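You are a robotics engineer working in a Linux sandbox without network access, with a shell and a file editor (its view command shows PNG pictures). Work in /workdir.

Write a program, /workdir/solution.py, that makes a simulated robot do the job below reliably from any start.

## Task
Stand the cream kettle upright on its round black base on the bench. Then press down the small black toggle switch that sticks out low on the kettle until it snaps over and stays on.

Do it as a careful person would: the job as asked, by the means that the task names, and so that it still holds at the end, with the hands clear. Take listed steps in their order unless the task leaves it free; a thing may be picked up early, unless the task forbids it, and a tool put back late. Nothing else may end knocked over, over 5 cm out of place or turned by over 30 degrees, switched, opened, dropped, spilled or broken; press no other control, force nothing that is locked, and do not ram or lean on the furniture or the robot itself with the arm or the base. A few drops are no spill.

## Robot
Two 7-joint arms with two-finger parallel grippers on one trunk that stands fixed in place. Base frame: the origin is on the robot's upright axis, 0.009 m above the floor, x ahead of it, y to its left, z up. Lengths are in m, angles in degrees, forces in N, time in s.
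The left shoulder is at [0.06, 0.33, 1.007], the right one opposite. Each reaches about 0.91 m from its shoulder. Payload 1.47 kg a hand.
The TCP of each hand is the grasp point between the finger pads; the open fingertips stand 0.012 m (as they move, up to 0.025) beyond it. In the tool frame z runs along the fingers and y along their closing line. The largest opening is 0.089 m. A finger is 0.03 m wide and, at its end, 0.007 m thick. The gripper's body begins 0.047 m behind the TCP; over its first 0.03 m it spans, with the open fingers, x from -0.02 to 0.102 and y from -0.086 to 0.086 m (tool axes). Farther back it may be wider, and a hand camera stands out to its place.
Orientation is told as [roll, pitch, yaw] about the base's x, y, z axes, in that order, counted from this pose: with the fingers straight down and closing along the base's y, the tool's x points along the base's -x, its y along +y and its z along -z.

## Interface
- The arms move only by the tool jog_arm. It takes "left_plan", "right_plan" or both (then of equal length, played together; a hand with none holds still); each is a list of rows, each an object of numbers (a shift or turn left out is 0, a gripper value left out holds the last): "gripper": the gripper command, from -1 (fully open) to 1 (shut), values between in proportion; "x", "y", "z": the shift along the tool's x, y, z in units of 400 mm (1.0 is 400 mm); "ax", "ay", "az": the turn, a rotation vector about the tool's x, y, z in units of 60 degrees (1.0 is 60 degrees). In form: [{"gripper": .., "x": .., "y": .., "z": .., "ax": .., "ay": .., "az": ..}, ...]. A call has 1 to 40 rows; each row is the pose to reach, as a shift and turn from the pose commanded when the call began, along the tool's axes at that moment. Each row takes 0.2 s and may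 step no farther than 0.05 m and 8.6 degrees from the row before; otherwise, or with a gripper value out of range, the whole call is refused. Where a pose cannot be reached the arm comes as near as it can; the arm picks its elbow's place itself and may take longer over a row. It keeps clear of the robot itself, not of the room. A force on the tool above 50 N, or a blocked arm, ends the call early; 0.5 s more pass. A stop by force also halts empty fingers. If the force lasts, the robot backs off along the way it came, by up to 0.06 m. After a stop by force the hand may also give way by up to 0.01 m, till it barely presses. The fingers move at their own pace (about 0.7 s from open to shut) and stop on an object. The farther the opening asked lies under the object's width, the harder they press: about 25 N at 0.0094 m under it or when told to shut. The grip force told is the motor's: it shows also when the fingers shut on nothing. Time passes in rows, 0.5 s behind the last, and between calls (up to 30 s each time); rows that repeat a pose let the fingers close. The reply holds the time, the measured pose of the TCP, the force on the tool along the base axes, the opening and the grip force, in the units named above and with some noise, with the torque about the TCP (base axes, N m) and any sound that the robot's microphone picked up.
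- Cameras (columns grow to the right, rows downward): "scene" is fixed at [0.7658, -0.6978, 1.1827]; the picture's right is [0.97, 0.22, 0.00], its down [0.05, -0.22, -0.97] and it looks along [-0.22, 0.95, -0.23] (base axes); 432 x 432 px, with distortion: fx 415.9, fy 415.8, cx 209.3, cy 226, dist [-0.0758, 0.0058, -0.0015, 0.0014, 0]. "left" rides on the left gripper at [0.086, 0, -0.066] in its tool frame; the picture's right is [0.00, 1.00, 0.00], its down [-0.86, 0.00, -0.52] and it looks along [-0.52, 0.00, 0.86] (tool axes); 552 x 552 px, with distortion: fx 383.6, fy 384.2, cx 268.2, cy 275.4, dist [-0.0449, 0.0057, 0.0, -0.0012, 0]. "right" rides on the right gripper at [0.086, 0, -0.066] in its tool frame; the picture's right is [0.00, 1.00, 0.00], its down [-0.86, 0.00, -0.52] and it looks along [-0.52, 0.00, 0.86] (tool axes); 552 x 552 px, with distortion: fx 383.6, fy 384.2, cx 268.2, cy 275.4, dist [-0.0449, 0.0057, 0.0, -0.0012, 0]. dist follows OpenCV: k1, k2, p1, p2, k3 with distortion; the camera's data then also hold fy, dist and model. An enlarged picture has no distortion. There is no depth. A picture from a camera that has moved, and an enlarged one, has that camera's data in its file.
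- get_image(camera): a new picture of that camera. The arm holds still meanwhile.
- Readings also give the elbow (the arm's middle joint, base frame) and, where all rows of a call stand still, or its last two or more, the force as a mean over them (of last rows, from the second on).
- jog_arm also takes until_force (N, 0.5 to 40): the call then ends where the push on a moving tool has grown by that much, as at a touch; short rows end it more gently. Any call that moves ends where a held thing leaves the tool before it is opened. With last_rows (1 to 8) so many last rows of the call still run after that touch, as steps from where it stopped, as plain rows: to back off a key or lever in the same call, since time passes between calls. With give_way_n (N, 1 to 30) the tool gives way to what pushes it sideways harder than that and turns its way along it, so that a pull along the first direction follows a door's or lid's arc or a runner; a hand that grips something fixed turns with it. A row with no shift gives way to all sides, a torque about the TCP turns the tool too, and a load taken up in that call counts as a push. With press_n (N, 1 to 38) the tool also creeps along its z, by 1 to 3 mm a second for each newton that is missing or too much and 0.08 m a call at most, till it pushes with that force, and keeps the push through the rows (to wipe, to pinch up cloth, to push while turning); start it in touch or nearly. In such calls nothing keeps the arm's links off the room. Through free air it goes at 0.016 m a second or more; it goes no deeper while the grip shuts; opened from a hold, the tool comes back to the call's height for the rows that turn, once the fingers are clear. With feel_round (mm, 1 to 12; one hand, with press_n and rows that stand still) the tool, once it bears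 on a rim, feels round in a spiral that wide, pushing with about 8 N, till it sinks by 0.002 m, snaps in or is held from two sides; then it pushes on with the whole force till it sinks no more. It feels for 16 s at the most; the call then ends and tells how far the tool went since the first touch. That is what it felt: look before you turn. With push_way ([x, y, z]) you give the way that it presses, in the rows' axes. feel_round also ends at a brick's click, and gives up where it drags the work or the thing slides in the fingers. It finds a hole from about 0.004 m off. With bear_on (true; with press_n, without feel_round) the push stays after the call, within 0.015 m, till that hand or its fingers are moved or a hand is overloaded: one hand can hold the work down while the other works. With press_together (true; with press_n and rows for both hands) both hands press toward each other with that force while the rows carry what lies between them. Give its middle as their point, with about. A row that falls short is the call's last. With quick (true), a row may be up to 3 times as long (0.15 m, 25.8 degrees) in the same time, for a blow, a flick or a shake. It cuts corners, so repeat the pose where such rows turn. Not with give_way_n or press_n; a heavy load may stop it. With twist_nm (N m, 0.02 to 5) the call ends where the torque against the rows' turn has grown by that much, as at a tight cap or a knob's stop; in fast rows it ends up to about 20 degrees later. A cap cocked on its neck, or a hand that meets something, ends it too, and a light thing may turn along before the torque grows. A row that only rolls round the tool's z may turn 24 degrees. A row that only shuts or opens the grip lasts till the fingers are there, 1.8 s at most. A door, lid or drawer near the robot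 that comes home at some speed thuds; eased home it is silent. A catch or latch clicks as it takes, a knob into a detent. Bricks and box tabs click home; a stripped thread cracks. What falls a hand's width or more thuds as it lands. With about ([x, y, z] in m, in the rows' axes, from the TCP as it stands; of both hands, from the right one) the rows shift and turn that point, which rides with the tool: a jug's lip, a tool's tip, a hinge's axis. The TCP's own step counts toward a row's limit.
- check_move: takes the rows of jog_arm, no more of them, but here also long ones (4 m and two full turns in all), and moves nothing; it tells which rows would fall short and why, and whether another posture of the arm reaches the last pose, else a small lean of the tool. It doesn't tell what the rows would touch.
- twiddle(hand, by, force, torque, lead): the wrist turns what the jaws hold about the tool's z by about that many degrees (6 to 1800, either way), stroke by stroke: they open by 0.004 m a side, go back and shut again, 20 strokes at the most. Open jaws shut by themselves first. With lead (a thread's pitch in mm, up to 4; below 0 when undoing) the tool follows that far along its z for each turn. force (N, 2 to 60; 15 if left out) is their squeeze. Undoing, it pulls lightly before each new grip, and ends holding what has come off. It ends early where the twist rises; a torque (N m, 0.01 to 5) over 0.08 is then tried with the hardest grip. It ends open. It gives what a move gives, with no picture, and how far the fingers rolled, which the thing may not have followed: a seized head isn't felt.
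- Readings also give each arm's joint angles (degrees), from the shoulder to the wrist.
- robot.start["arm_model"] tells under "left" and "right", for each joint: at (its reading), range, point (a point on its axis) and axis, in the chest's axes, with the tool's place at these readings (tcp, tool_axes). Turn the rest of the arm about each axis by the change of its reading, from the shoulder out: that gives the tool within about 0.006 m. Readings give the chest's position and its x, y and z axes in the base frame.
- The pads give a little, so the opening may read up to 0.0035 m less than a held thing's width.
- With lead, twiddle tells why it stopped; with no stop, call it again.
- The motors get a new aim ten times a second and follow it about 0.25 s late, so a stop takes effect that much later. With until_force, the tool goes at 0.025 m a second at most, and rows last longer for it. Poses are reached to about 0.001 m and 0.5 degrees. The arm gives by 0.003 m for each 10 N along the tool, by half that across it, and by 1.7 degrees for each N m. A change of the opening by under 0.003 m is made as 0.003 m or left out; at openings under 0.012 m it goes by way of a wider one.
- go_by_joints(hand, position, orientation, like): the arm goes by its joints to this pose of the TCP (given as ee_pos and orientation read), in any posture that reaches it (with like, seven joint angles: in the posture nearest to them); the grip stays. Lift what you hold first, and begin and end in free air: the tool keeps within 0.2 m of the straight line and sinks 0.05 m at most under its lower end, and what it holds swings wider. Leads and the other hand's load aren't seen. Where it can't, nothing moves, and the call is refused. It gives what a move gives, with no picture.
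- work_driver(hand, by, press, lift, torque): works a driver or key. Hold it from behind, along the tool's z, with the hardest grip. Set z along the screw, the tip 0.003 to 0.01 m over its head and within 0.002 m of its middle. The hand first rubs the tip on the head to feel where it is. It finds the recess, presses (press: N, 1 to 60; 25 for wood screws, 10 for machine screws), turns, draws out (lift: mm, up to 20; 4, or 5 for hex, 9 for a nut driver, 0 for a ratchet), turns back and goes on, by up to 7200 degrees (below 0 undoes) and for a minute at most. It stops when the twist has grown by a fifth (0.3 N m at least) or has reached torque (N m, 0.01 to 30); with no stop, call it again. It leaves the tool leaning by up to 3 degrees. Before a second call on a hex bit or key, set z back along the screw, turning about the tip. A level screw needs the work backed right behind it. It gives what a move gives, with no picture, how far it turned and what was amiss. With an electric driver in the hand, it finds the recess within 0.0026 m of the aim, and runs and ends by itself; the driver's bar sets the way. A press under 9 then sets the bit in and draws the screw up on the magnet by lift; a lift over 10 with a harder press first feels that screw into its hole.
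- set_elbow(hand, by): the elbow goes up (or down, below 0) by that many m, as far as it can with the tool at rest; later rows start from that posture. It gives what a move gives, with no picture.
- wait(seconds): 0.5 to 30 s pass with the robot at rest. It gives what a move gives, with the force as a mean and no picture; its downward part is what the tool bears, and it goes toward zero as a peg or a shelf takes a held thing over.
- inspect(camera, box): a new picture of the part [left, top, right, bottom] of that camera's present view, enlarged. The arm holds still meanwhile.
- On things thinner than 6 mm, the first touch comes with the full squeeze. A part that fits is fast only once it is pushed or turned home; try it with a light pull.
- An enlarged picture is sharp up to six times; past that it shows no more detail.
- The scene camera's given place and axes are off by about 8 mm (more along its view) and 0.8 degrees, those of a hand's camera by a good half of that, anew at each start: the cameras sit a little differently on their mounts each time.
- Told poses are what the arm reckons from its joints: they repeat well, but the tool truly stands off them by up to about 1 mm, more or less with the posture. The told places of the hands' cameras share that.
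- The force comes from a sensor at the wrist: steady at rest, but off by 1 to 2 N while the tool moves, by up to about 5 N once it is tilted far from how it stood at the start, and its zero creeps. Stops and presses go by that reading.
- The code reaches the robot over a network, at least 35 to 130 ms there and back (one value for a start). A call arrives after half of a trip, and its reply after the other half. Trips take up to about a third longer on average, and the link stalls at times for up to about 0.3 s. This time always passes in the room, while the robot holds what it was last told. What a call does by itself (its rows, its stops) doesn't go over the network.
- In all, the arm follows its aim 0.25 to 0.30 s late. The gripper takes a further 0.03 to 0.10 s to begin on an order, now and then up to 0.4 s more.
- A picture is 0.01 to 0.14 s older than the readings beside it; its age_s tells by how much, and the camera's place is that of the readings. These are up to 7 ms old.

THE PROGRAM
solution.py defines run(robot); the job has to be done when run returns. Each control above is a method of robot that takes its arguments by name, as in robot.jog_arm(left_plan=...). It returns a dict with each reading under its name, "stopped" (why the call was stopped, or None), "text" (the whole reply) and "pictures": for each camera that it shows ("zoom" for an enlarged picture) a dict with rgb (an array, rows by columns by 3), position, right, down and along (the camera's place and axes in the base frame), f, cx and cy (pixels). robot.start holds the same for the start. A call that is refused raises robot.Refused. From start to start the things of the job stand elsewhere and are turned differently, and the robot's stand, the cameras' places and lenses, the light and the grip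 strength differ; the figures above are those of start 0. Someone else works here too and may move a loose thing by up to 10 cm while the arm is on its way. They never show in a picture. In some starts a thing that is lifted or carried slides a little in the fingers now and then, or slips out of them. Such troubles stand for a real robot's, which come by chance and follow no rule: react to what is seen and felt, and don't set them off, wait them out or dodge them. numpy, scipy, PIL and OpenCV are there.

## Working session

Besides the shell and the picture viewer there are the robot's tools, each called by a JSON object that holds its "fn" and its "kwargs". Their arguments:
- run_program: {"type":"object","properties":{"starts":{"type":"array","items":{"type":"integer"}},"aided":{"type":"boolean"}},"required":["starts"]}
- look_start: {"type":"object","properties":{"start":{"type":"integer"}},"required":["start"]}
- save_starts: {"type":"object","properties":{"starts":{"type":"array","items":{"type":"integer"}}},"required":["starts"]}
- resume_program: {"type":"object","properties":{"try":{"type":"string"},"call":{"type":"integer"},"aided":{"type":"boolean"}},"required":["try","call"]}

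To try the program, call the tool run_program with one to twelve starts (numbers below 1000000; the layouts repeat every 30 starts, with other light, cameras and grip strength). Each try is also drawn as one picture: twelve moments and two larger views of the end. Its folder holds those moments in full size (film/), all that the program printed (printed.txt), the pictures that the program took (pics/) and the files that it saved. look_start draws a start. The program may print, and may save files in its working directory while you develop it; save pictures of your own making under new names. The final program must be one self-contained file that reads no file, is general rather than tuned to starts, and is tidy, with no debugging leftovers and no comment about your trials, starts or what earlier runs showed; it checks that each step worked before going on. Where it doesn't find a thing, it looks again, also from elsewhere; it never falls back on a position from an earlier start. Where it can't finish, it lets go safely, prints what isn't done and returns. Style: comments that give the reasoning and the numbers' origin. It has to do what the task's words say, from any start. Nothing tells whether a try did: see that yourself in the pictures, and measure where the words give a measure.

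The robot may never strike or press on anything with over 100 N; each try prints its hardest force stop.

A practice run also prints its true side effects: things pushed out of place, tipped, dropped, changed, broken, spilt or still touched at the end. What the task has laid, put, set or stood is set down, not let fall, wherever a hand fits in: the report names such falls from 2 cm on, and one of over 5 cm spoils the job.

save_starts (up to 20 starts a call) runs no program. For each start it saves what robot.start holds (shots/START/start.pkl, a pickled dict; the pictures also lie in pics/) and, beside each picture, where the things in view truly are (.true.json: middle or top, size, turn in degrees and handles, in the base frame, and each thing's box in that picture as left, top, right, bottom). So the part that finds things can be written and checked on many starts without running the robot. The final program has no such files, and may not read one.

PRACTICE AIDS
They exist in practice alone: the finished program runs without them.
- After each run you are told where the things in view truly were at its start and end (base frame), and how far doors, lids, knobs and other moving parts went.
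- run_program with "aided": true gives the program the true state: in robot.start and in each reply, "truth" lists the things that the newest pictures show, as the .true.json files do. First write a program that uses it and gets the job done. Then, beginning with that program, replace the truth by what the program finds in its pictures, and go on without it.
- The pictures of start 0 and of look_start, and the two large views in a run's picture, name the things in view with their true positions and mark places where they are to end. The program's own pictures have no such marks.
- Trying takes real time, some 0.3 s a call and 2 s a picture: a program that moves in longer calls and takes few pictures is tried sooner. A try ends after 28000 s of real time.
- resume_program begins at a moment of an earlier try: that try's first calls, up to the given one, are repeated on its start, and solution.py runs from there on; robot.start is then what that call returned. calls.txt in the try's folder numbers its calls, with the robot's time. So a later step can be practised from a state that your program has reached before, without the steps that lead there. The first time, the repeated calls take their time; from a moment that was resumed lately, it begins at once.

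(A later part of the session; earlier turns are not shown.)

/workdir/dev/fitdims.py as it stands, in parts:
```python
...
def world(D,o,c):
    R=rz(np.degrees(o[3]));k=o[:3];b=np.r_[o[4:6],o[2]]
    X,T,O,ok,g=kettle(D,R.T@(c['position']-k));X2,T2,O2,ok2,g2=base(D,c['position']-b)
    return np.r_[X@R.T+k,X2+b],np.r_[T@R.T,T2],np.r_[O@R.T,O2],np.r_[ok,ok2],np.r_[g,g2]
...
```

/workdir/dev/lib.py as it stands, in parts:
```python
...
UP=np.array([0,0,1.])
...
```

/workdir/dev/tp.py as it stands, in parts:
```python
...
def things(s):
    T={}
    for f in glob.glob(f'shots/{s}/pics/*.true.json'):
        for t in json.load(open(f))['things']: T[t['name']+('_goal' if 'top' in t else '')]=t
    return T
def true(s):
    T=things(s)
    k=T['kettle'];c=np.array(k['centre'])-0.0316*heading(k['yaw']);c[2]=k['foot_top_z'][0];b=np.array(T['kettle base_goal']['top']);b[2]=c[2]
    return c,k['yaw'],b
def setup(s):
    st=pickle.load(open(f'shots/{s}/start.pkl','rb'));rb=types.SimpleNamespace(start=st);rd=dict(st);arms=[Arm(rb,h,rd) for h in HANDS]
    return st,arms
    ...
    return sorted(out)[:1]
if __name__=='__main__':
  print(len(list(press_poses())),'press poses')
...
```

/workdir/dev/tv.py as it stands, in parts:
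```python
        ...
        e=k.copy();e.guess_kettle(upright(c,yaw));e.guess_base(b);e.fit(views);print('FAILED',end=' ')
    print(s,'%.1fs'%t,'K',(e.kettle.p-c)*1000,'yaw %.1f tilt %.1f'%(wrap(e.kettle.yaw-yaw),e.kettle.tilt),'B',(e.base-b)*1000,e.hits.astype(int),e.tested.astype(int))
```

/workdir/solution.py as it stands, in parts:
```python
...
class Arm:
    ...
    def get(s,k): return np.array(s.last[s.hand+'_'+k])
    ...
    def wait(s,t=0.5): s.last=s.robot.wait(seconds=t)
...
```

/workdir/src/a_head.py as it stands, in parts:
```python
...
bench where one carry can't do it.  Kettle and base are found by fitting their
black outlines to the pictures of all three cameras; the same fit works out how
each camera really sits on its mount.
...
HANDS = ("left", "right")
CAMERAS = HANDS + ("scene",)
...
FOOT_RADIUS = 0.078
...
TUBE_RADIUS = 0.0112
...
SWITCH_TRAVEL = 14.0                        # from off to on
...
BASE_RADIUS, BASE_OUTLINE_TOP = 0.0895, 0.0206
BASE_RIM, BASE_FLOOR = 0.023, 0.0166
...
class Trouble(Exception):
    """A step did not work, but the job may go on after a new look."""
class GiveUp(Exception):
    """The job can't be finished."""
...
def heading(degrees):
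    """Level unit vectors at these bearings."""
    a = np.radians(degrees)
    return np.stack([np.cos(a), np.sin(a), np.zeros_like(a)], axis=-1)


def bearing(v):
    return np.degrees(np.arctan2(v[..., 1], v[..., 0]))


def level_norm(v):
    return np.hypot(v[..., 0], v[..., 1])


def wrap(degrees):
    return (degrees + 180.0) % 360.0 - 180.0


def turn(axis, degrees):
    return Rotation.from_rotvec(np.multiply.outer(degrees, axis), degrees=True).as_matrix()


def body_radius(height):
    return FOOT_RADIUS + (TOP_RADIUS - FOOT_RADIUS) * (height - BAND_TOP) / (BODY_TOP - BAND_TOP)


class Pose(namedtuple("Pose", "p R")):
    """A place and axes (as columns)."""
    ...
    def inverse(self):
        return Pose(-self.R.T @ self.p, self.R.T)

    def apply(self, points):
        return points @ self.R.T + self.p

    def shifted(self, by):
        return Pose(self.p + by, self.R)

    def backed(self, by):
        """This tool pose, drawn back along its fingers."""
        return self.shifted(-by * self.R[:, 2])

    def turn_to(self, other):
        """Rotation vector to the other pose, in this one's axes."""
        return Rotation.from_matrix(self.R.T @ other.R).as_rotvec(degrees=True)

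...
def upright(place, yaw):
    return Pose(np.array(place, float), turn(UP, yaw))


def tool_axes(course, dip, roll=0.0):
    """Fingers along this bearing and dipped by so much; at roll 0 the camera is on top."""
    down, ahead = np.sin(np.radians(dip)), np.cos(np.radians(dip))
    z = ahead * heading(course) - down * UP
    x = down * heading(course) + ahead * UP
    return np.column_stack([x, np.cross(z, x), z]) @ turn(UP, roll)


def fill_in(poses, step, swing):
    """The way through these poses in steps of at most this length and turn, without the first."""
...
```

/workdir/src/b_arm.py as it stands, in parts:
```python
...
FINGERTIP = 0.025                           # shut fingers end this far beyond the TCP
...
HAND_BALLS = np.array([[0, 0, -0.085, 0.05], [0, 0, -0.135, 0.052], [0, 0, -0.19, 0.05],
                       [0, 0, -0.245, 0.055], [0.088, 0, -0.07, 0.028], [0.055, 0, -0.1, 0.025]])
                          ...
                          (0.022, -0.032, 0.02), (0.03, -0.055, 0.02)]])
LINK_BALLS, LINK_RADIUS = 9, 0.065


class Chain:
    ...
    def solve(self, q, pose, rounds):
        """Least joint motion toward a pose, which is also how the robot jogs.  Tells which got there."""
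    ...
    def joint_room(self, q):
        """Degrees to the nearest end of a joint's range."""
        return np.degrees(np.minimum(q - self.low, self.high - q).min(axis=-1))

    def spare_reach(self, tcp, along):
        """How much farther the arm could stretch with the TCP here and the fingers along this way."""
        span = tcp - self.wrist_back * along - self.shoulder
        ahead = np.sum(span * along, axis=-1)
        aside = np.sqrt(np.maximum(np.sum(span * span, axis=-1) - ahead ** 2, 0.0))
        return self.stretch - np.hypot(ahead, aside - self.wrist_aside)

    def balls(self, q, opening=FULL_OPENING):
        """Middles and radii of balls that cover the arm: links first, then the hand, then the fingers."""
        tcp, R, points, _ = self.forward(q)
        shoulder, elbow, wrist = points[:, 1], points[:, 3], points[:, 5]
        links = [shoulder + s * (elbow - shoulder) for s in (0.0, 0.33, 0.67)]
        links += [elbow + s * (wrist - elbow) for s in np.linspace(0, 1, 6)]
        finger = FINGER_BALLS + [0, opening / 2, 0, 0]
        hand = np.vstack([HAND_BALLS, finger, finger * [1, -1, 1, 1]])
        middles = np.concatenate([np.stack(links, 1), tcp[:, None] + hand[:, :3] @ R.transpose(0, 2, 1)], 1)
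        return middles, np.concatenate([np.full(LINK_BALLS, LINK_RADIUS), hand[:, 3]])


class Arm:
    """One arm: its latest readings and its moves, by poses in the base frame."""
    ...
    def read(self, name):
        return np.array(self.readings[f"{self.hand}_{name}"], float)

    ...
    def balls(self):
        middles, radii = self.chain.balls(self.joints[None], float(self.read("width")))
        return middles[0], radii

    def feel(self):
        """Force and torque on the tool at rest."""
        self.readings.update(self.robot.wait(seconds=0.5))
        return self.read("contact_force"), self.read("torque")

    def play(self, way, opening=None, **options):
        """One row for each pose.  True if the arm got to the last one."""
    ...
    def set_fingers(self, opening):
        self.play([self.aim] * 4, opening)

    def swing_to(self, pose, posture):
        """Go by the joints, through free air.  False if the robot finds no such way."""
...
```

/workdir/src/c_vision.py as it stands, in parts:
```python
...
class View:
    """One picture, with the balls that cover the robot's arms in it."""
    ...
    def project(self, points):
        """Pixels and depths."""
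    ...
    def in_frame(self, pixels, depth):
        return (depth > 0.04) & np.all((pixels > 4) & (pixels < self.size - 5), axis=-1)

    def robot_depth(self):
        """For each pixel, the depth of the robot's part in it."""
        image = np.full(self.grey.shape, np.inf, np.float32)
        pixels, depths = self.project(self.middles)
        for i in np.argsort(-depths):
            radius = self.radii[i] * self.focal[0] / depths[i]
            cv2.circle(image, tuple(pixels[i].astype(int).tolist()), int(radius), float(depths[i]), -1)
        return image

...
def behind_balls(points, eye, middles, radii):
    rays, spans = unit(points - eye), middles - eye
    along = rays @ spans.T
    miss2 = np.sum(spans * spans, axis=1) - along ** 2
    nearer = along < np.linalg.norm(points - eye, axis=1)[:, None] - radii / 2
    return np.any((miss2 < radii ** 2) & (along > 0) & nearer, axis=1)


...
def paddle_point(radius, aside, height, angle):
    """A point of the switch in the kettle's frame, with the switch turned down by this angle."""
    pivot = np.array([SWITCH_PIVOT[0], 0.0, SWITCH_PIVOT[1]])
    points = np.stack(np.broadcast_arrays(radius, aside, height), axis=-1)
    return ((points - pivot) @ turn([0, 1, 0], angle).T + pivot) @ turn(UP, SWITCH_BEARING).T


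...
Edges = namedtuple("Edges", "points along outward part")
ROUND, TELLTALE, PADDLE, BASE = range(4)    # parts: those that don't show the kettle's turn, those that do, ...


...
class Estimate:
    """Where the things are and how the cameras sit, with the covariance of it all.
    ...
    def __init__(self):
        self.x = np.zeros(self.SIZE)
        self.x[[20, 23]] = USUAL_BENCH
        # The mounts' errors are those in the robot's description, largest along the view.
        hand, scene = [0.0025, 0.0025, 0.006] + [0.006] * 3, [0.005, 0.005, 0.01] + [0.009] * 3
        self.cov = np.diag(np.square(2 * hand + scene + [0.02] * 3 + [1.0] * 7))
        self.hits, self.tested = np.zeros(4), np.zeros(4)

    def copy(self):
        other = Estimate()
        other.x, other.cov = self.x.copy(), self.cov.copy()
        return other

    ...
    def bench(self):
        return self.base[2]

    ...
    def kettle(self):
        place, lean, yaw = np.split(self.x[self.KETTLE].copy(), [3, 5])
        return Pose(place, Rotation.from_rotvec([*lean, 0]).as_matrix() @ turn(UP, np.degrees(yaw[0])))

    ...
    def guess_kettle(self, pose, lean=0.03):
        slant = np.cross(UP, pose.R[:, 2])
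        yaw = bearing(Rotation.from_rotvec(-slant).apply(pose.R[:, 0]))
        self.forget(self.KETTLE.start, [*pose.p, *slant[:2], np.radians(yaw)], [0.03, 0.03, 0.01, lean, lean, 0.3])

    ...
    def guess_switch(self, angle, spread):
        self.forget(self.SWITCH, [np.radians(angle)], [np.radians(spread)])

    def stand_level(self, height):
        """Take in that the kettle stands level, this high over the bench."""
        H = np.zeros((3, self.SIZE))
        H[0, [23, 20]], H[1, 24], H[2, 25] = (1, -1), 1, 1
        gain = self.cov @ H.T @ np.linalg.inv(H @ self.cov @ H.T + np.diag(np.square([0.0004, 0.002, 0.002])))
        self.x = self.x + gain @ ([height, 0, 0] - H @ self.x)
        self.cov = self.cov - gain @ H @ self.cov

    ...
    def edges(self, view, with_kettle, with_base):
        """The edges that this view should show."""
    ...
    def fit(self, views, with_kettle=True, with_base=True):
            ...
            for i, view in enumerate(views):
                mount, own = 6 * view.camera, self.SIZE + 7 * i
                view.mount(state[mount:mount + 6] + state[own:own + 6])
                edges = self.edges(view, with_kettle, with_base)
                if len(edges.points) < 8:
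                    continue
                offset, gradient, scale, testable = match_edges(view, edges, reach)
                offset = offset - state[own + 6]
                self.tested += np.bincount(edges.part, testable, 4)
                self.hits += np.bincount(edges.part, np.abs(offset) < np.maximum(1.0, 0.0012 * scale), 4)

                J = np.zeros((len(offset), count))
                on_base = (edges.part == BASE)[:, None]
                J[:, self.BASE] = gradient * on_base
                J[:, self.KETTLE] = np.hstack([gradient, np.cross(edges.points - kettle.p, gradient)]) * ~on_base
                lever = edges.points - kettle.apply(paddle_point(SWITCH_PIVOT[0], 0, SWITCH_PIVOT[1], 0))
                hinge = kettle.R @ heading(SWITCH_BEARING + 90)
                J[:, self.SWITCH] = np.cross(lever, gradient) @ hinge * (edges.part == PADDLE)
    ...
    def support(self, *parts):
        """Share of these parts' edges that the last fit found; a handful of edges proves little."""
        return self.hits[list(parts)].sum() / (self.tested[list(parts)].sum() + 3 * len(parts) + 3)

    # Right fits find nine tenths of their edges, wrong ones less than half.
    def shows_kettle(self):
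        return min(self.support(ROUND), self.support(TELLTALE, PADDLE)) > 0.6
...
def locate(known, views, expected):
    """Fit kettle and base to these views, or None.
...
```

```bash
cd /workdir && python3 - <<'E'
import re
p='src/b_arm.py';s=open(p).read()
s=s.replace("LINK_BALLS, LINK_RADIUS = 9, 0.065\n","# Radii of the balls along upper arm and forearm, which thins toward the wrist.\nLINK_RADII = np.array([0.065, 0.065, 0.065, 0.065, 0.065, 0.06, 0.055, 0.05, 0.047])\n")
s=s.replace("np.full(LINK_BALLS, LINK_RADIUS)","LINK_RADII")
open(p,'w').write(s)
E
cat > src/d_plan.py <<'E'
# ---------------------------------------------------------------- planning

# The pinch on the top bar lies as near the body as a 0.03 m finger gets past the lid's hinge.
# The bar stays on the pads' front half, because the fingertips fold over one that lies deeper.
GRIP_RADIUS, GRIP_HEIGHT, GRIP_SHORT = 0.085, 0.1785, 0.005
GRIP_OPENING = 0.046            # leaves 0.01 m above and below the bar
FINGER_HALF_WIDTH = 0.015
STAND_OFF = 0.08                # the hand takes its last look from this far back
CARRY_HEIGHT = BASE_RIM + 0.012     # clears the base, yet a slip would hardly be a fall
HOVER = 0.35                    # over the bench; swings this high pass over all that stands on it
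STOP_GAP = BASE_RADIUS + KETTLE_SPAN    # a stop on the bench keeps this far from the base's middle
SLIDE_HEIGHT = 0.06             # above the switch, and less than the foot's radius so that it won't tip
SLIDE_GAP = 0.02                # the fingers come down this far beside the body
PRESS_RADIUS = 0.114            # middle of the paddle
PRESS_EDGE = np.array([-FINGER_HALF_WIDTH, 0.0, FINGERTIP])     # lower edge of the shut fingers

CAMERA_PLACE, CAMERA_LEAN = np.array([0.086, 0.0, -0.066]), 31.0    # on the hand, from its description

# A move holds the tool at a pose in the kettle's frame, and takes the kettle to a goal.
Move = namedtuple("Move", "arm tool goal")
Route = namedtuple("Route", "hover posture room sweep")

# Level, closing up and down, with the camera outward; from either side of the handle.
GRIPS = [Pose(np.array([GRIP_RADIUS, 0, GRIP_HEIGHT]), tool_axes(angle, 0, angle)).backed(GRIP_SHORT)
         for angle in (90, -90)]


def kettle_gap(points):
    """Distance from the kettle's body, handle, knob and spout; all in its frame."""
    height = np.minimum(points[..., 2], LID_MIDDLE[2] + LID_AXES[2])
    body = np.hypot(np.maximum(level_norm(points) - body_radius(height), 0), points[..., 2] - height)
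    spout = [TUBE_RADIUS - FOOT_RADIUS, 0, BODY_TOP - TUBE_RADIUS]
    knobs = np.vstack([HANDLE_LINE(np.linspace(0, 0.217, 20)), KNOB_MIDDLE, spout])
    return np.minimum(body, np.linalg.norm(points[..., None, :] - knobs, axis=-1).min(axis=-1) - TUBE_RADIUS)


def hand_gap(tool):
    """The hand's distance from the kettle, the fingers left aside."""
    return np.min(kettle_gap(tool.apply(HAND_BALLS[:, :3])) - HAND_BALLS[:, 3])


def press_poses():
    """Tool poses that touch the paddle and clear the kettle, each with a cost for its slant."""
    spot = paddle_point(PRESS_RADIUS, 0.0, PADDLE_TOP, 0)
    for aside in range(-90, 91, 15):
        for dip in (35, 45, 55):
            R = tool_axes(SWITCH_BEARING + 180 + aside, dip)
            tool = Pose(spot - R @ PRESS_EDGE, R)
            if hand_gap(tool) > 0.012:
                yield tool, 0.3 * (aside / 90) ** 2 + abs(dip - 45) / 100


def strain(arm, tool, places, yaws):
    """Cost of holding the tool so on a kettle at these places and yaws, where a whole carry counts 1."""
    axes = turn(UP, yaws)
    tcp, along = places + axes @ tool.p, axes @ tool.R[:, 2]
    spare = arm.chain.spare_reach(tcp, along)
    bend = np.abs(wrap(bearing(along) - bearing(tcp - arm.chain.shoulder)))
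    # The last centimetres of reach leave no room for corrections, and a hand that points
    # across the arm swings the wrist out wide among the other things.
    cost = 2 * np.clip(1 - spare / 0.08, 0, None) ** 2 + 0.5 * (bend / 90) ** 4
    return np.where(spare > 0.012, cost, np.inf)


def carries(arms, kettle, base):
    """The carries that may come next, each with the cost of the whole job by way of it."""
    span = level_norm(base - kettle.p)
    # Stops lie on the line between kettle and base, which is sure to be on the bench.
    shares = 1 - np.arange(0, span - STOP_GAP, 0.03)[:, None] / span
    places = np.vstack([base + BASE_FLOOR * UP, base + shares * (kettle.p - base) * [1, 1, 0]])
    yaws = np.arange(0, 360, 10.0)
    holds = [(arm, grip, strain(arm, grip, places[:, None], yaws)) for arm in arms for grip in GRIPS]

    # What is left to do from each place and yaw: on the base the press, elsewhere further carries.
    rest = np.full((len(places), len(yaws)), np.inf)
    rest[0] = np.min([strain(arm, tool, places[0], yaws) + cost for arm in arms for tool, cost in press_poses()], 0)
    for _ in range(3):
        rest[1:] = np.min([1 + table + np.min(table + rest) for _, _, table in holds], axis=0)[1:]

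    swing = np.abs(wrap(yaws - kettle.yaw))
    for arm, grip, table in holds:
        total = 1 + strain(arm, grip, kettle.p, kettle.yaw) + table + rest + swing / 400
        for place, yaw in zip(*np.unravel_index(np.argsort(total, axis=None)[:20], total.shape)):
            yield total[place, yaw], Move(arm, grip, upright(places[place], yaws[yaw]))


def slides(arms, kettle, base):
    """Ways to slide a kettle whose handle is out of reach, by the flat side of the shut fingers."""
    ahead = bearing(kettle.p)
    for course in ahead + 180 + np.arange(-90, 91, 15):
        for length in (0.05, 0.08, 0.11):
            goal = kettle.shifted(length * heading(course))
            if level_norm(goal.p - base) < STOP_GAP:
                continue
            # Where one slide is not enough, the next starts from the nearest place.
            rest = min(min(cost for cost, _ in carries(arms, goal, base)), 20 * level_norm(goal.p))
            back = course + 180 - kettle.yaw
            spot = (body_radius(SLIDE_HEIGHT) + FINGER_HALF_WIDTH) * heading(back) + SLIDE_HEIGHT * UP
            for angle in (90, -90):
                tool = Pose(spot, tool_axes(back + angle, 30, angle)).backed(FINGERTIP / 2)
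                tips = tool.apply(np.array([[0, 0, FINGERTIP], [0, 0, 0], [0, 0, -0.04]]))
                if hand_gap(tool) > 0 and np.abs(wrap(bearing(tips))).min() > 30:      # clear of the handle
                    for arm in arms:
                        cost = strain(arm, tool, np.array([kettle.p, goal.p]), kettle.yaw).sum()
                        yield cost + rest + 5 * length, Move(arm, tool, goal)


def presses(arms, kettle):
    for arm in arms:
        for tool, cost in press_poses():
            yield strain(arm, tool, kettle.p, kettle.yaw) + cost, Move(arm, tool, kettle)


def hover_over(arm, pose, bench):
    """Where the hand changes between swinging and jogging: high, and a little nearer to stay in reach."""
    return pose.shifted((bench + HOVER - pose.p[2]) * UP + 0.05 * heading(bearing(arm.chain.shoulder - pose.p)))


def find_route(arm, hover, steps, kettle, bench):
    """The posture at the hover pose from which the arm gets through these steps with most room, or None.

    A step is a pose of the tool and one of the kettle.  The route also holds the balls that the arm sweeps.
    """
    chain = arm.chain
    seeds = np.random.default_rng(0).uniform(0.8 * chain.low, 0.8 * chain.high, (150, 7))
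    first, there = chain.solve(np.vstack([arm.joints, chain.rest, seeds]), hover, 40)
    q = first = first[there]
    if not len(first):
        return None

    # Each kind of room counts from 0, which is too tight, to 1, which is plenty.
    rooms, sweep = [(chain.joint_room(first) - 4) / 26], []
    for share in np.linspace(0, 1, 12)[1:]:
        middles, radii = chain.balls(arm.joints + share * (first - arm.joints), GRIP_OPENING)
        rooms += [((kettle_gap(kettle.inverse().apply(middles)) - radii).min(axis=1) - 0.02) / 0.04,
                  ((middles[..., 2] - radii)[:, 2:].min(axis=1) - bench - 0.1) / 0.1]
        sweep.append(middles)
    links = slice(2, len(LINK_RADII))       # those that reach over the bench
    for tool, moved in steps:
        before, (q, there) = q, chain.solve(q, tool, 6)
        middles, radii = chain.balls(q, GRIP_OPENING)
        rooms += [np.where(there, (chain.joint_room(q) - 4) / 26, -1),
                  (60 - np.degrees(np.abs(q - before).max(axis=1))) / 40,
                  ((kettle_gap(moved.inverse().apply(middles[:, links])) - radii[links]).min(axis=1) - 0.02) / 0.04,
                  ((middles[..., 2] - radii)[:, links].min(axis=1) - bench - 0.03) / 0.1]
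        sweep.append(middles)
    room = np.minimum(np.min(rooms, axis=0), 1.0)
    # Among roomy postures a near one is best, since it makes the smallest swing.
    best = np.argmax(np.where(room > 0, room - np.degrees(np.abs(first - arm.joints)).mean(axis=1) / 150, -9))
    return Route(hover, first[best], room[best], (np.array(sweep)[:, best], radii)) if room[best] > 0 else None


def route_by(move, kettle, stand_off, kettle_way, bench):
    """The route down to the stand-off pose, in to the kettle, along its way, and out and up again."""
    arm, tool, goal = move
    hover = hover_over(arm, kettle @ stand_off, bench)
    way_in = [hover, kettle @ stand_off, kettle @ tool]
    way_out = [goal @ tool, goal @ stand_off, hover_over(arm, goal @ stand_off, bench)]
    steps = [(pose, kettle) for pose in fill_in(way_in, 0.05, 10)]
    steps += [(pose @ tool, pose) for pose in fill_in([kettle, *kettle_way, goal], 0.05, 10)]
    steps += [(pose, goal) for pose in fill_in(way_out, 0.05, 10)]
    return find_route(arm, hover, steps, kettle, bench)


def lifted(kettle, bench):
    return upright([*kettle.p[:2], bench + CARRY_HEIGHT], kettle.yaw)


def beside(tool):
    """The stand-off pose of a slide."""
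    return tool.shifted(SLIDE_GAP * tool.R[:, 0])


def carry_route(move, kettle, bench):
    return route_by(move, kettle, move.tool.backed(STAND_OFF), [lifted(kettle, bench), lifted(move.goal, bench)], bench)


def slide_route(move, kettle, bench):
    return route_by(move, kettle, beside(move.tool).backed(STAND_OFF), [], bench)


def press_route(move, kettle, bench):
    return route_by(move, kettle, move.tool.backed(STAND_OFF), [], bench)


def choose(options, route_for, kettle, bench):
    """The move with the least sum of cost and want of room, and its route; or None."""
    best, least = None, np.inf
    for cost, move in sorted(options, key=lambda option: option[0])[:40]:
        if cost >= least - 0.2:             # no later one can be much better
            break
        route = route_for(move, kettle, bench)
        if route and cost + 1 - route.room < least:
            best, least = (move, route), cost + 1 - route.room
    return best


def lookouts(arm, target, bench, sweep):
    """Tool poses from which this arm's camera sees the target past the other arm's sweep, best first."""
    middles, radii = sweep
    near = np.linalg.norm(middles[:, -1] - target, axis=1) < 0.3
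    blockers = middles[near].reshape(-1, 3), np.tile(radii, near.sum())
    marks = target + FOOT_RADIUS * heading(np.arange(0, 360, 45.0))
    ahead = bearing(target - arm.chain.shoulder)
    options = []
    for aside in range(-45, 91, 15):
        for reach in (0.24, 0.31, 0.38):
            eye = arm.chain.shoulder + reach * heading(ahead + arm.side * aside)
            eye[2] = bench + HOVER + 0.04
            dip = np.degrees(np.arctan2(eye[2] - target[2], level_norm(target - eye)))
            R = tool_axes(bearing(target - eye), dip + CAMERA_LEAN, 180)
            pose = Pose(eye - R @ CAMERA_PLACE, R)
            spans = np.linalg.norm(pose.apply(HAND_BALLS[:, :3])[:, None, None] - middles, axis=-1)
            gap = (spans - radii - HAND_BALLS[:, 3, None, None]).min()
            if gap > 0.08:
                hidden = behind_balls(marks, eye, *blockers).mean()
                options.append((np.linalg.norm(target - eye) + 0.3 * hidden - min(gap, 0.2), pose))
    return [pose for _, pose in sorted(options, key=lambda option: option[0])]


E
python3 - <<'E'
s=open('/workdir/dev/tp.py').read()
i=s.index("if __name__=='__main__':")
s=s[:i]+'''def plan_all(arms,k,b,verbose=True):
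    for stage in range(6):
        t=time.time();kind='carry'
        c=choose(carries(arms,k,b),carry_route,k,b[2])
        if not c: c=choose(slides(arms,k,b),slide_route,k,b[2]);kind='slide'
        if not c: verbose and print('   NOTHING');return None
        m,r=c
        o=[a for a in arms if a is not m.arm][0];L=lookouts(o,m.goal.p,b[2],r.sweep)
        verbose and print('   %s %s room %.2f course %d goal'%(kind,m.arm.hand,r.room,round(float(bearing(m.tool.R[:,2])))),m.goal.p[:2],round(m.goal.yaw),np.degrees(r.posture).round(),'look',L[0].p if L else None,'%.1fs'%(time.time()-t))
        k=m.goal
        if level_norm(k.p-b)<0.01:
            c=choose(presses(arms,k),press_route,k,b[2])
            if not c: verbose and print('   NO PRESS');return None
            m,r=c;z=m.tool.R[:,2]
            verbose and print('   press',m.arm.hand,'room %.2f'%r.room,'aside %d dip %d'%(round(wrap(bearing(z)-SWITCH_BEARING-180)),round(-np.degrees(np.arcsin(z[2])))),np.degrees(r.posture).round());return stage+1
if __name__=='__main__':
  for s in (map(int,sys.argv[1:]) if len(sys.argv)>1 else range(30)):
    st,arms=setup(s);c,yaw,b=true(s);k=upright(c,yaw);print(s,c,round(yaw),b[:2]);plan_all(arms,k,b)
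'''
open('/workdir/dev/tp.py','w').write(s)
E
OMP_NUM_THREADS=1 python3 dev/tp.py
```

```text
0 [0.74 0.16 0.84] -40 [ 0.68 -0.14]
   carry right room 1.00 course 90 goal [ 0.68 -0.14] -50 [ 34.  16. -12.  93. 125.  33. -36.] look [0.48 0.29 1.21] 0.3s
   press right room 1.00 aside -30 dip 45 [ 50. -34. -42. 121.   3.  47. -36.]
1 [0.77 0.08 0.85] -171 [ 0.75 -0.17]
   carry left room 0.43 course 90 goal [ 0.75 -0.17] -170 [ 36.  20. -54.  99. 102. 102. 160.] look [ 0.46 -0.3   1.2 ] 0.9s
   press left room 1.00 aside 0 dip 45 [ 53.   2. -25.  95.  25.  42. -34.]
2 [0.7  0.21 0.85] -114 [ 0.71 -0.12]
   carry left room 0.35 course 90 goal [ 0.71 -0.12] -110 [  63.  -26.  -42.  151.    0.  -41. -108.] look [ 0.41 -0.5   1.22] 2.3s
   press right room 1.00 aside 0 dip 45 [ 46. -34. -16. 127. -32.  46.  33.]
3 [0.77 0.3  0.85] -127 [ 0.64 -0.04]
   carry left room 1.00 course 90 goal [ 0.64 -0.04] -150 [ 41. -23. -41. 128. 104.  35. 144.] look [ 0.49 -0.27  1.2 ] 1.2s
   press left room 1.00 aside 0 dip 45 [ 80. -42. -30. 127. -43.  51.  34.]
4 [0.88 0.2  0.85] -101 [ 0.91 -0.2 ]
   carry left room 0.73 course 90 goal [0.89 0.08] -100 [-107.  -51.   87.  108.  -29.  -45.  -13.] look [ 0.49 -0.37  1.23] 0.4s
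   carry right room 0.57 course 90 goal [ 0.91 -0.2 ] -100 [  54.   27.  -27.   81.  -97.   39. -156.] look [0.51 0.24 1.23] 0.7s
   press right room 1.00 aside 0 dip 45 [ 25.   3. -23.  95.  21.  41. -29.]
5 [0.7  0.15 0.85] -156 [ 0.78 -0.13]
   carry left room 0.64 course 90 goal [ 0.78 -0.13] -150 [ 26. -16. -33. 128.  89.  70. 154.] look [ 0.51 -0.36  1.2 ] 0.8s
   press left room 1.00 aside 0 dip 45 [ 62.  -1. -27. 101.  -6.  35.   8.]
6 [0.8  0.04 0.85] -173 [ 0.85 -0.23]
   carry left room 0.03 course 90 goal [0.8  0.04] -120 [ 127.  -83.  -73.   94.  -11.   43. -155.] look [ 0.51 -0.28  1.21] 2.2s
   carry right room 0.40 course 90 goal [ 0.85 -0.23] -120 [  67.   23.  -24.   88.  -87.   73. -160.] look [0.49 0.3  1.23] 1.6s
   press right room 1.00 aside 0 dip 45 [ 38. -14. -24. 112. -23.  38.  25.]
7 [ 0.67 -0.01  0.84] -165 [ 0.73 -0.29]
   carry left room 0.71 course 90 goal [ 0.73 -0.29] -160 [ 33. -12. -24. 126.  96.  66. 153.] look [ 0.48 -0.45  1.19] 1.6s
   press left room 1.00 aside 0 dip 45 [ 60.  12. -18.  86.   1.  38.   4.]
8 [ 0.7  -0.06  0.85] 88 [ 0.78 -0.35]
   carry right room 0.43 course -90 goal [ 0.78 -0.35] 140 [  37.   22.   23.  100.   68.  -69. -148.] look [0.47 0.34 1.23] 1.4s
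   press right room 1.00 aside 60 dip 45 [ 61.  28. -58.  70. -12.  65.  56.]
9 [0.72 0.15 0.85] -69 [ 0.77 -0.3 ]
   carry right room 0.75 course 90 goal [ 0.77 -0.3 ] -70 [-18.  53.  94. 107.  34. -68.   8.] look [0.47 0.35 1.23] 1.2s
   press right room 1.00 aside -15 dip 45 [ 71. -38. -67. 104. -10.  54. -36.]
10 [ 0.68 -0.08  0.85] -10 [ 0.7  -0.34]
   carry right room 1.00 course 90 goal [ 0.7  -0.34] -60 [  5.  29. -21.  79.  99.  96. -16.] look [0.47 0.13 1.22] 0.2s
   press right room 1.00 aside -30 dip 45 [ 56. -44. -58. 112. -14.  55. -32.]
11 [0.91 0.2  0.85] -85 [ 0.72 -0.28]
   carry left room 0.27 course 90 goal [ 0.72 -0.28] -160 [ 69.  51. -69.  90.  42. -17. -84.] look [ 0.43 -0.42  1.21] 1.0s
   press left room 1.00 aside 0 dip 45 [50.  8. -6. 89. -4. 38.  6.]
12 [0.66 0.27 0.85] 87 [ 0.73 -0.05]
   carry left room 0.31 course -90 goal [ 0.73 -0.05] 110 [ 29. -30. -30. 158.  -2. -40.  76.] look [ 0.51 -0.3   1.2 ] 0.9s
   press left room 1.00 aside 75 dip 35 [ 34.  17. -31.  80.  60.  57. -71.]
13 [0.68 0.18 0.84] -58 [ 0.79 -0.29]
   carry right room 0.62 course 90 goal [ 0.79 -0.29] -60 [-25.  48.  92. 114.  30. -54.  18.] look [0.49 0.27 1.22] 1.9s
   press right room 1.00 aside -30 dip 45 [ 73. -27. -75. 101.   1.  49. -39.]
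14 [0.76 0.08 0.85] 126 [ 0.7  -0.24]
   carry right room 0.57 course -90 goal [ 0.7  -0.24] 140 [ -23.   41.   87.  115.   28.  -50. -153.] look [0.35 0.32 1.23] 1.0s
   press left room 1.00 aside 45 dip 45 [ 56.  18. -36.  78.  41.  52. -45.]
15 [ 0.8  -0.05  0.85] -81 [ 0.58 -0.2 ]
   carry right room 0.76 course 90 goal [ 0.58 -0.2 ] -50 [-40.  51.  97. 113.  34. -63.  10.] look [0.32 0.35 1.23] 1.8s
   press right room 1.00 aside -30 dip 45 [ 55. -63. -40. 127. -23.  62. -19.]
16 [0.81 0.11 0.84] 50 [ 0.67 -0.2 ]
   carry left room 1.00 course -90 goal [ 0.67 -0.2 ] 30 [ 15.  12. -19. 100. 115.  49. -29.] look [ 0.52 -0.3   1.17] 0.2s
   press right room 1.00 aside -90 dip 45 [  4.  20. -24.  69.  52.  84. -80.]
17 [0.75 0.14 0.85] -13 [ 0.68 -0.17]
   slide left room 1.00 course -36 goal [0.66 0.07] -13 [ 15.  16. -28.  82.  67.  63.   9.] look [ 0.49 -0.22  1.2 ] 0.6s
   carry right room 1.00 course 90 goal [ 0.68 -0.17] -50 [ 23.  21. -21.  89. 102.  78. -19.] look [0.48 0.27 1.22] 0.2s
   press right room 1.00 aside -30 dip 45 [ 56. -38. -48. 117.  -4.  51. -34.]
18 [0.62 0.29 0.84] -74 [ 0.85 -0.09]
   carry right room 0.96 course 90 goal [ 0.85 -0.09] -100 [  78.    6.  -24.  107. -114.   42. -146.] look [0.49 0.36 1.22] 0.9s
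   press right room 1.00 aside 0 dip 45 [ 37.  -7. -20. 107.   1.  34.  -4.]
19 [0.69 0.23 0.85] 37 [ 0.79 -0.12]
   carry left room 0.22 course -90 goal [0.72 0.12] 110 [-20.  37. -12.  72. -81. -85. 162.] look [ 0.49 -0.13  1.2 ] 4.8s
   carry right room 0.33 course -90 goal [ 0.79 -0.12] 150 [  64.   25.   -6.   95.   59.  -46. -136.] look [0.39 0.5  1.24] 1.3s
   press left room 1.00 aside 45 dip 45 [ 42.  17. -30.  78.  37.  51. -43.]
20 [0.88 0.08 0.85] -164 [ 0.69 -0.17]
   carry left room 0.30 course 90 goal [ 0.69 -0.17] -150 [-17.  28.  18.  79.  86.  73. 163.] look [ 0.5  -0.36  1.2 ] 1.7s
   press left room 1.00 aside 0 dip 45 [ 70. -10. -25. 109. -23.  38.  26.]
21 [0.69 0.08 0.85] -75 [ 0.62 -0.23]
   carry left room 1.00 course 90 goal [ 0.62 -0.23] -120 [  64.    5.  -15.  108. -100.   66.   25.] look [ 0.37 -0.54  1.21] 1.9s
   press right room 0.86 aside 0 dip 45 [  56.  -28.  -12.  110.  142.  -66. -130.]
22 [0.62 0.17 0.84] -35 [ 0.61 -0.14]
   carry right room 1.00 course 90 goal [ 0.61 -0.14] -50 [ 42.  -1. -14. 114. 126.  35. -42.] look [0.36 0.26 1.21] 0.2s
   press right room 1.00 aside -30 dip 45 [ 46. -48. -36. 129.  -7.  51. -27.]
23 [ 0.77 -0.    0.86] 173 [ 0.67 -0.23]
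   carry right room 0.17 course -90 goal [ 0.67 -0.23] 150 [ 127.  -84.  -71.  102.  -15.   36. -150.] look [0.34 0.14 1.23] 2.5s
   press left room 1.00 aside 15 dip 45 [ 34.  15. -14.  76.  43.  66. -64.]
24 [0.69 0.19 0.85] 109 [ 0.63 -0.15]
   carry right room 0.72 course -90 goal [ 0.63 -0.15] 110 [-69. -59.  86.  99. -21.  -8. -10.] look [0.27 0.42 1.24] 1.9s
   press left room 1.00 aside 60 dip 45 [ 35.  15. -21.  76.  45.  67. -64.]
25 [0.59 0.21 0.85] 174 [ 0.84 -0.02]
   carry right room 0.68 course -90 goal [ 0.84 -0.02] 150 [ 28.  -6.   2. 120. 107.  57. 152.] look [0.49 0.38 1.23] 0.7s
   press left room 1.00 aside 45 dip 35 [ 42.  19. -44.  81.  62.  53. -66.]
26 [0.8  0.08 0.85] -119 [ 0.62 -0.21]
   carry left room 0.81 course 90 goal [ 0.62 -0.21] -120 [-98. -58.  76. 117. -33. -67.  -3.] look [ 0.38 -0.53  1.21] 0.2s
   press right room 0.94 aside 0 dip 45 [  57.  -26.  -10.  110.  141.  -67. -127.]
27 [ 0.72 -0.44  0.84] 37 [ 0.38 -0.66]
   carry right room 1.00 course -90 goal [ 0.38 -0.66] -10 [-99. -26. 105. 103. -77.  54.  23.] look [0.4  0.05 1.23] 2.3s
   press right room 1.00 aside -90 dip 45 [-124.    4.   49.   87.   42.   94.  -94.]
28 [0.8  0.14 0.84] 170 [ 0.8  -0.23]
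   carry right room 0.41 course -90 goal [ 0.8  -0.23] 160 [ 37.  24. -27.  87. 107.  72. 160.] look [0.37 0.28 1.23] 0.7s
   press right room 1.00 aside 60 dip 45 [ 48.  14. -23.  80. -31.  58.  57.]
29 [0.79 0.22 0.85] -137 [ 0.67 -0.15]
   carry left room 0.83 course 90 goal [ 0.67 -0.15] -150 [ 30. -11. -33. 123. 104.  52. 149.] look [ 0.5  -0.34  1.19] 0.7s
   press left room 1.00 aside 0 dip 45 [ 74. -17. -27. 114. -29.  40.  30.]
```

```bash
cd /workdir && python3 - <<'E'
p='src/c_vision.py';s=open(p).read()
s=s.replace('''    def robot_depth(self):''','''    def box_round(self, point, radius):
        """The box for an enlarged picture of this ball; None if it is out of view or large already."""
        pixel, depth = self.project(point)
        half = radius * self.focal[0] / depth
        if not self.in_frame(pixel, depth) or half > self.size.min() / 3:
            return None
        pixel = np.clip(pixel, half, self.size - 1 - half)
        return np.r_[pixel - half, pixel + half].astype(int).tolist()

    def robot_depth(self):''')
s=s.replace('''ROUND, TELLTALE, PADDLE, BASE = range(4)    # parts: those that don't show the kettle's turn, those that do, ...
''','''# The parts: foot and lid, which are round; handle and gauge, which tell the turn; the switch; the base.
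ROUND, TELLTALE, PADDLE, BASE = range(4)
''')
s=s.replace("self.hits, self.tested = np.zeros(4), np.zeros(4)","self.hits, self.tested = np.zeros((2, len(CAMERAS), 4))      # edges, by camera and part")
s=s.replace("self.tested += np.bincount","self.tested[view.camera] += np.bincount").replace("self.hits += np.bincount(edges.part, np.abs(offset) < np.maximum(1.0, 0.0012 * scale), 4)","self.hits[view.camera] += np.bincount(edges.part, np.abs(offset) < np.maximum(1.0, 0.0012 * scale), 4)")
s=s.replace('''        """Share of these parts' edges that the last fit found; a handful of edges proves little."""
        return self.hits[list(parts)].sum() / (self.tested[list(parts)].sum() + 3 * len(parts) + 3)
''','''        """Share of these parts' edges that the last fit found; a handful of edges proves little."""
        hits, tested = self.hits[:, parts].sum(axis=1), self.tested[:, parts].sum(axis=1)
        # Other things may hide a part from the fixed camera; then the hands' pictures have to prove more.
        return max(hits.sum() / (tested.sum() + 8), hits[:-1].sum() / (tested[:-1].sum() + 24))
''')
s=s.replace('''        other.x, other.cov = self.x.copy(), self.cov.copy()
''','''        other.x, other.cov = self.x.copy(), self.cov.copy()
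''')
open(p,'w').write(s)
E
cat > src/e_job.py <<'E'
# ---------------------------------------------------------------- the job

GUARD = 6.0             # a push that tells of a touch: the force reading is off by up to 2 N while moving
WHOLE_KETTLE = 0.17     # radius of a ball round its middle that holds all of it
PRESS_FORCES = (12.0, 17.0, 22.0)   # the kettle would tip at about 26 N on the paddle
ROUNDS = 14             # a plain job takes two moves, an awkward one with mishaps about eight


class Job:
    def __init__(self, robot):
        self.robot = robot
        readings = dict(robot.start)
        self.arms = [Arm(robot, hand, readings) for hand in HANDS]
        self.world = Estimate()
        self.world.guess_switch(0, 0.5)
        self.presses = 0
        self.seated = self.switched_on = False

    def other(self, arm):
        return self.arms[1 - self.arms.index(arm)]

    # ------------------------------------------------------------ looking

    def pictures(self, focus=None):
        """A picture from each camera, and enlarged ones of the ball in focus."""
        views = []
        for camera in CAMERAS:
            views.append(View(self.robot.get_image(camera=camera)["pictures"][camera], camera, self.arms))
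            box = focus and views[-1].box_round(*focus)
            if box:
                views.append(View(self.robot.inspect(camera=camera, box=box)["pictures"]["zoom"], camera, self.arms))
        return views

    def take_in(self, views, expected, held=False):
        """Bring the estimate up to date.  False if the views don't show both kettle and base."""
        found = locate(self.world, views, expected)
        if found is None:
            return False
        kettle, offset = found.kettle, level_norm(found.kettle.p - found.base)
        if not held:
            # Resting on the dish's rim, the kettle would stand 3 mm higher and lean by over 2 degrees.
            self.seated = offset < 0.005 and kettle.tilt < 1.2 and abs(kettle.p[2] - found.bench - BASE_FLOOR) < 0.003
            if self.seated or offset > BASE_RADIUS + FOOT_RADIUS and kettle.tilt < 3:
                found.stand_level(BASE_FLOOR if self.seated else 0.0)
        self.world = found
        return True

    def look(self, held=None):
        """Look closely at the kettle where it last stood, or at this pose in the hand."""
        expected = self.world.kettle if held is None else held
        views = self.pictures((expected.p + 0.1 * UP, WHOLE_KETTLE))
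        if not self.take_in(views, expected, held is not None):
            raise Trouble("the pictures don't show both kettle and base")
        return self.world.kettle

    def watch(self, arm, target, sweep=None, rank=0):
        """Aim this arm's camera at the target, from a place outside the other arm's sweep."""
        if sweep is None:
            middles, radii = self.other(arm).balls()
            sweep = middles[None], radii
        kettle, bench = self.world.kettle, self.world.bench
        for pose in lookouts(arm, target, bench, sweep)[rank:rank + 6]:
            route = find_route(arm, pose, [], kettle, bench)
            if route and arm.swing_to(pose, route.posture):
                return True
        return False

    def survey(self, target):
        """Look with both hands, first at the target, and if need be at other parts of the bench."""
        places = [target, target] + [0.75 * heading(angle) + self.world.bench * UP for angle in (0, -35, 35, -70, 70)]
        for number, place in enumerate(places):
            for arm in self.arms:
                self.watch(arm, place, rank=8 * (number % 2))
            if self.take_in(self.pictures(), self.world.kettle):
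                return
        raise GiveUp("kettle and base can't both be seen")

    # ------------------------------------------------------------ the moves

    def perform(self, plan, stand_off, opening, work):
        """Go down to the stand-off pose, check that the kettle is still there, work, and go up again."""
        move, route = plan
        arm, planned = move.arm, self.world.kettle

        def check_place():
            kettle = self.look()
            if level_norm(kettle.p - planned.p) > 0.015 or abs(wrap(kettle.yaw - planned.yaw)) > 6:
                raise Trouble("the kettle has been moved")
            return kettle

        if not self.watch(self.other(arm), (planned.p + move.goal.p) / 2 + 0.05 * UP, route.sweep):
            raise Trouble("the other arm finds no place out of the way")
        arm.set_fingers(opening)
        if not arm.swing_to(route.hover, route.posture):
            raise Trouble("the arm finds no way to the kettle")
        try:
            if not arm.move(check_place() @ stand_off, until_force=GUARD):
                raise Trouble("the hand did not get down to the kettle")
            check_place()
            work(move)
        finally:
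            arm.move(hover_over(arm, arm.aim, self.world.bench))

    def carry(self, move):
        arm, grip, goal = move
        start, bench = self.world.kettle, self.world.bench
        empty = arm.feel()[2]

        def load():
            return empty - arm.feel()[2]

        def take_to(kettle, *goals):
            """Move the hand so that the kettle, which is at this pose, passes through these."""
            hold = kettle.inverse() @ arm.aim
            if not arm.play([pose @ hold for pose in fill_in([kettle, *goals], 0.01, 3)]) or load() < 8:
                raise Trouble("the kettle is no longer held")

        try:
            if not arm.move(start @ grip, until_force=GUARD):
                raise Trouble("the fingers met something on their way in")
            arm.set_fingers(0)
            if abs(arm.read("width") - 2 * TUBE_RADIUS) > 0.008:
                raise Trouble("the fingers missed the handle")
            take_to(start, lifted(start, bench))
            kettle = self.look(lifted(start, bench))
            take_to(kettle, lifted(kettle, bench), lifted(goal, bench))
            if goal.p[2] > bench + BASE_FLOOR / 2:
                kettle = lifted(goal, bench)
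                for _ in range(6):
                    kettle = self.look(kettle)
                    offset, rise = level_norm(kettle.p - self.world.base), kettle.p[2] - self.world.bench
                    if offset < 0.0012 and kettle.tilt < 0.7 and rise < BASE_RIM + 0.006:
                        break
                    goal = upright(self.world.base + (BASE_RIM + 0.004 if offset < 0.01 else CARRY_HEIGHT) * UP, kettle.yaw)
                    take_to(kettle, goal)
                    kettle = goal
        finally:
            if arm.read("width") > TUBE_RADIUS:
                if load() > 3:
                    arm.move(arm.aim.shifted(-0.05 * UP), step=0.002, until_force=7)
                for _ in range(10):
                    if load() < 2:
                        break
                    arm.move(arm.aim.shifted(-0.001 * UP))
                arm.set_fingers(GRIP_OPENING)
            arm.move(arm.aim.backed(STAND_OFF), step=0.01)
            self.world.guess_kettle(upright(goal.p, goal.yaw))

    def slide(self, move):
        arm, tool, goal = move
        start = self.world.kettle
        try:
            if not arm.move(start @ beside(tool), until_force=GUARD):
                raise Trouble("the fingers met something on their way down")
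            arm.move(goal @ tool, until_force=20)
            self.world.guess_kettle(arm.pose @ tool.inverse())
            arm.move(arm.aim @ tool.inverse() @ beside(tool))
        finally:
            arm.move(arm.aim.backed(STAND_OFF))

    def press(self, move):
        arm, tool, _ = move
        touch = self.world.kettle @ tool
        above = touch.shifted(0.008 * UP)
        limit = PRESS_FORCES[min(self.presses, len(PRESS_FORCES) - 1)]
        try:
            if not arm.move(above, until_force=GUARD):
                raise Trouble("the fingers met something on their way to the switch")
            self.presses += 1
            arm.move(touch.shifted(-0.018 * UP), step=0.001, until_force=limit)
        finally:
            arm.move(above, touch.backed(STAND_OFF), step=0.01)
        self.world.guess_switch(SWITCH_TRAVEL / 2, SWITCH_TRAVEL)
        self.look()
        self.switched_on = self.world.switch > SWITCH_TRAVEL / 2

    def next_move(self):
        kettle, base, bench = self.world.kettle, self.world.base, self.world.bench
        if kettle.tilt > 25:
            raise GiveUp("the kettle has fallen over")
        if self.seated:
            plan = choose(presses(self.arms, kettle), press_route, kettle, bench)
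            if plan:
                return self.perform(plan, plan[0].tool.backed(STAND_OFF), 0, self.press)
        plan = choose(carries(self.arms, kettle, base), carry_route, kettle, bench)
        if plan:
            return self.perform(plan, plan[0].tool.backed(STAND_OFF), GRIP_OPENING, self.carry)
        plan = choose(slides(self.arms, kettle, base), slide_route, kettle, bench)
        if plan:
            return self.perform(plan, beside(plan[0].tool).backed(STAND_OFF), 0, self.slide)
        raise GiveUp("the kettle is out of reach")

    def do(self):
        self.take_in([View(self.robot.start["pictures"][camera], camera, self.arms) for camera in CAMERAS], None)
        for _ in range(ROUNDS):
            self.survey((self.world.kettle.p + self.world.base) / 2 + 0.05 * UP)
            self.look()
            if self.seated and self.switched_on:
                return
            try:
                self.next_move()
            except Trouble as why:
                print(f"Looking again: {why}.")
        raise GiveUp("too many tries")


def run(robot):
    job = Job(robot)
    try:
        job.do()
        print("Done: the kettle stands on its base and its switch is on.")
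    except GiveUp as why:
        missing = "the switch is not on" if job.seated else "the kettle is not on its base and the switch is not on"
        print(f"Not done: {missing}, because {why}.")
E
python3 - <<'E'
p='/workdir/src/b_arm.py';s=open(p).read()
s=s.replace('''        """Force and torque on the tool at rest."""
        self.readings.update(self.robot.wait(seconds=0.5))
        return self.read("contact_force"), self.read("torque")
''','''        """The force on the tool at rest."""
        self.readings.update(self.robot.wait(seconds=0.5))
        return self.read("contact_force")
''')
open(p,'w').write(s)
E
cat > dev/wrap.py <<'E'

# ======== DEV LOGGING ========
import time as _time
np.set_printoptions(precision=1, suppress=True, linewidth=250)
_LOG = open("log.txt", "w")
def _log(*a):
    print(*a, file=_LOG, flush=True)
class _Spy:
    def __init__(s, robot):
        s._r = robot; s.start = robot.start; s.Refused = robot.Refused; s.n = 0; s.T = {}; s.note(robot.start)
    def note(s, r):
        for t in r.get("truth") or []:
            s.T[t["name"] + ("_goal" if "top" in t else "")] = t
    def __getattr__(s, name):
        f = getattr(s._r, name)
        def call(**kw):
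            s.n += 1
            try: r = f(**kw)
            except s.Refused as e:
                _log(f"  #{s.n} {name} REFUSED {e}"); raise
            s.note(r)
            if name in ("jog_arm", "go_by_joints", "wait", "set_elbow"):
                h = kw.get("hand") or ("left" if "left_plan" in kw else "right" if "right_plan" in kw else s.h)
                s.h = h
                g = lambda k: r[h + "_" + k]
                opt = {k: v for k, v in kw.items() if k in ("until_force", "give_way_n")}
                snd = [l for l in r["text"].split("\n") if "sound" in l.lower() or "heard" in l.lower()]
                _log(f"  #{s.n} t{r['clock']} {name} {h} {len(kw.get(h+'_plan',[]))} {opt} p{g('ee_pos')} o{g('orientation')} F{g('contact_force')} T{g('torque')} w{g('width')} g{g('gripper_force')} q{np.round(g('joint angles')).astype(int).tolist()} {r['stopped'] or ''} {snd or ''}")
            return r
        return call
_play = Arm.play
def _play2(self, way, opening=None, **o):
    ok = _play(self, way, opening, **o)
    _log("      off", (self.pose.p - way[-1].p) * 1000, way[-1].turn_to(self.pose), "" if ok else "SHORT")
    return ok
Arm.play = _play2
_take = Job.take_in
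def _take2(self, views, expected, *a, **k):
    t = _time.process_time(); ok = _take(self, views, expected, *a, **k); e = self.world; T = self.robot.T
    msg = f"LOOK #{self.robot.n} {len(views)}v {_time.process_time()-t:.1f}s {'ok' if ok else 'FAILED'} K{np.round(e.kettle.p*1000,1)} yaw {e.kettle.yaw:.1f} tilt {e.kettle.tilt:.1f} rel{(e.kettle.p-e.base)*1000} sw {e.switch:.1f} seated {self.seated} sup {[round(float(e.support(i)),2) for i in range(4)]} n{e.tested.sum(0).astype(int)}"
    if "kettle" in T and "kettle base_goal" in T:
        k = T["kettle"]; c = np.array(k["centre"]) - e.kettle.R @ [0.0316, 0, 0.098]
        b = np.array(T["kettle base_goal"]["top"]) - BASE_FLOOR * UP
        msg += f"\n     ERR K{(e.kettle.p-c)*1000} yaw {wrap(e.kettle.yaw-k['yaw']):.1f} B{(e.base-b)*1000} | true rel{(c-b)*1000} tilt {k['tilt']} sw {T.get('kettle switch',{}).get('now')} lid {T.get('kettle lid',{}).get('now')}"
    _log(msg); return ok
Job.take_in = _take2
_perform = Job.perform
def _perform2(self, plan, *a):
    m, r = plan
    _log(f"PLAN {a[-1].__name__} {m.arm.hand} goal {np.round(m.goal.p*1000)} yaw {m.goal.yaw:.0f} course {bearing(m.tool.R[:,2]):.0f} room {r.room:.2f} q{np.degrees(r.posture).round()}")
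    try: return _perform(self, plan, *a)
    except Trouble as e:
        _log("TROUBLE", e); raise
Job.perform = _perform2
_run = run
def run(robot):
    _run(_Spy(robot))
E
cat > dev/build.sh <<'E'
#!/bin/bash
# usage: build.sh [extra dev files...]
cd /workdir && cat src/a_head.py src/b_arm.py src/c_vision.py src/d_plan.py src/e_job.py "$@" > solution.py && python3 -m py_compile solution.py && wc -l solution.py
E
chmod +x dev/build.sh; dev/build.sh dev/wrap.py; OMP_NUM_THREADS=1 python3 - <<'E'
import re
s=open('/workdir/dev/tv.py').read().replace("e.hits.astype(int),e.tested.astype(int)","e.hits.sum(0).astype(int),e.tested.sum(0).astype(int)")
open('/workdir/dev/tv.py','w').write(s)
E
OMP_NUM_THREADS=1 python3 dev/tv.py 7 27 28 0
```

```text
1243 solution.py
7 0.7s K [-3.6  2.5 -1.1] yaw -0.1 tilt 0.4 B [-2.2  3.7 -3.1] [128 160  36 180] [220 172  36 185]
27 0.6s K [-4.5  3.1 10. ] yaw 0.2 tilt 0.1 B [ 3.1  5.8 13.6] [143  69  18 104] [157  80  18 152]
28 0.7s K [-5.5  1.7  1.4] yaw -0.6 tilt 0.3 B [-6.4  1.1  7.4] [147 172  27 120] [168 182  27 138]
0 0.7s K [-3.5  3.2  4.1] yaw 0.1 tilt 0.1 B [-3.   3.4  3.8] [164 194  35 253] [180 204  41 259]
```

{"fn": "run_program", "kwargs": {"starts": [0], "aided": true}}

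```text
start 0: the program ran to its end; ended at 126 s after 135 calls; force stops 0; side effects: none; picture: runs/007_start0/film.png
truly, at the start (base frame, m): kettle middle [0.76, 0.142, 0.939], turned -40.0 degrees; kettle base top [0.677, -0.137, 0.858], turned 1.0 degrees; kettle switch middle [0.716, 0.053, 0.863], turned to -0.0 degrees (shut 0.0, open 14.0); kettle lid middle [0.739, 0.161, 1.04], turned to -0.0 degrees (shut 0.0, open 82.0)
truly, at the end (base frame, m): kettle middle [0.697, -0.161, 0.955], turned -50.0 degrees; kettle switch middle [0.639, -0.241, 0.87], turned to 14.0 degrees (shut 0.0, open 14.0); kettle lid middle [0.679, -0.139, 1.056], turned to -0.0 degrees (shut 0.0, open 82.0); kettle base middle [0.677, -0.137, 0.853], turned -179.0 degrees
truly, parts that move: kettle switch turns from 0 (shut) to 14 (open) degrees: -0 at the start, -0 to 14 on the way, 14 at the end; kettle lid turns from 0 (shut) to 82 (open) degrees: -0 at the start, -0 to -0 on the way, -0 at the end; tea bench right drawer slides from 0 (shut) to 370 (open) mm: 63.9 at the start, 63.9 to 63.9 on the way, 63.9 at the end
Done: the kettle stands on its base and its switch is on.
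```

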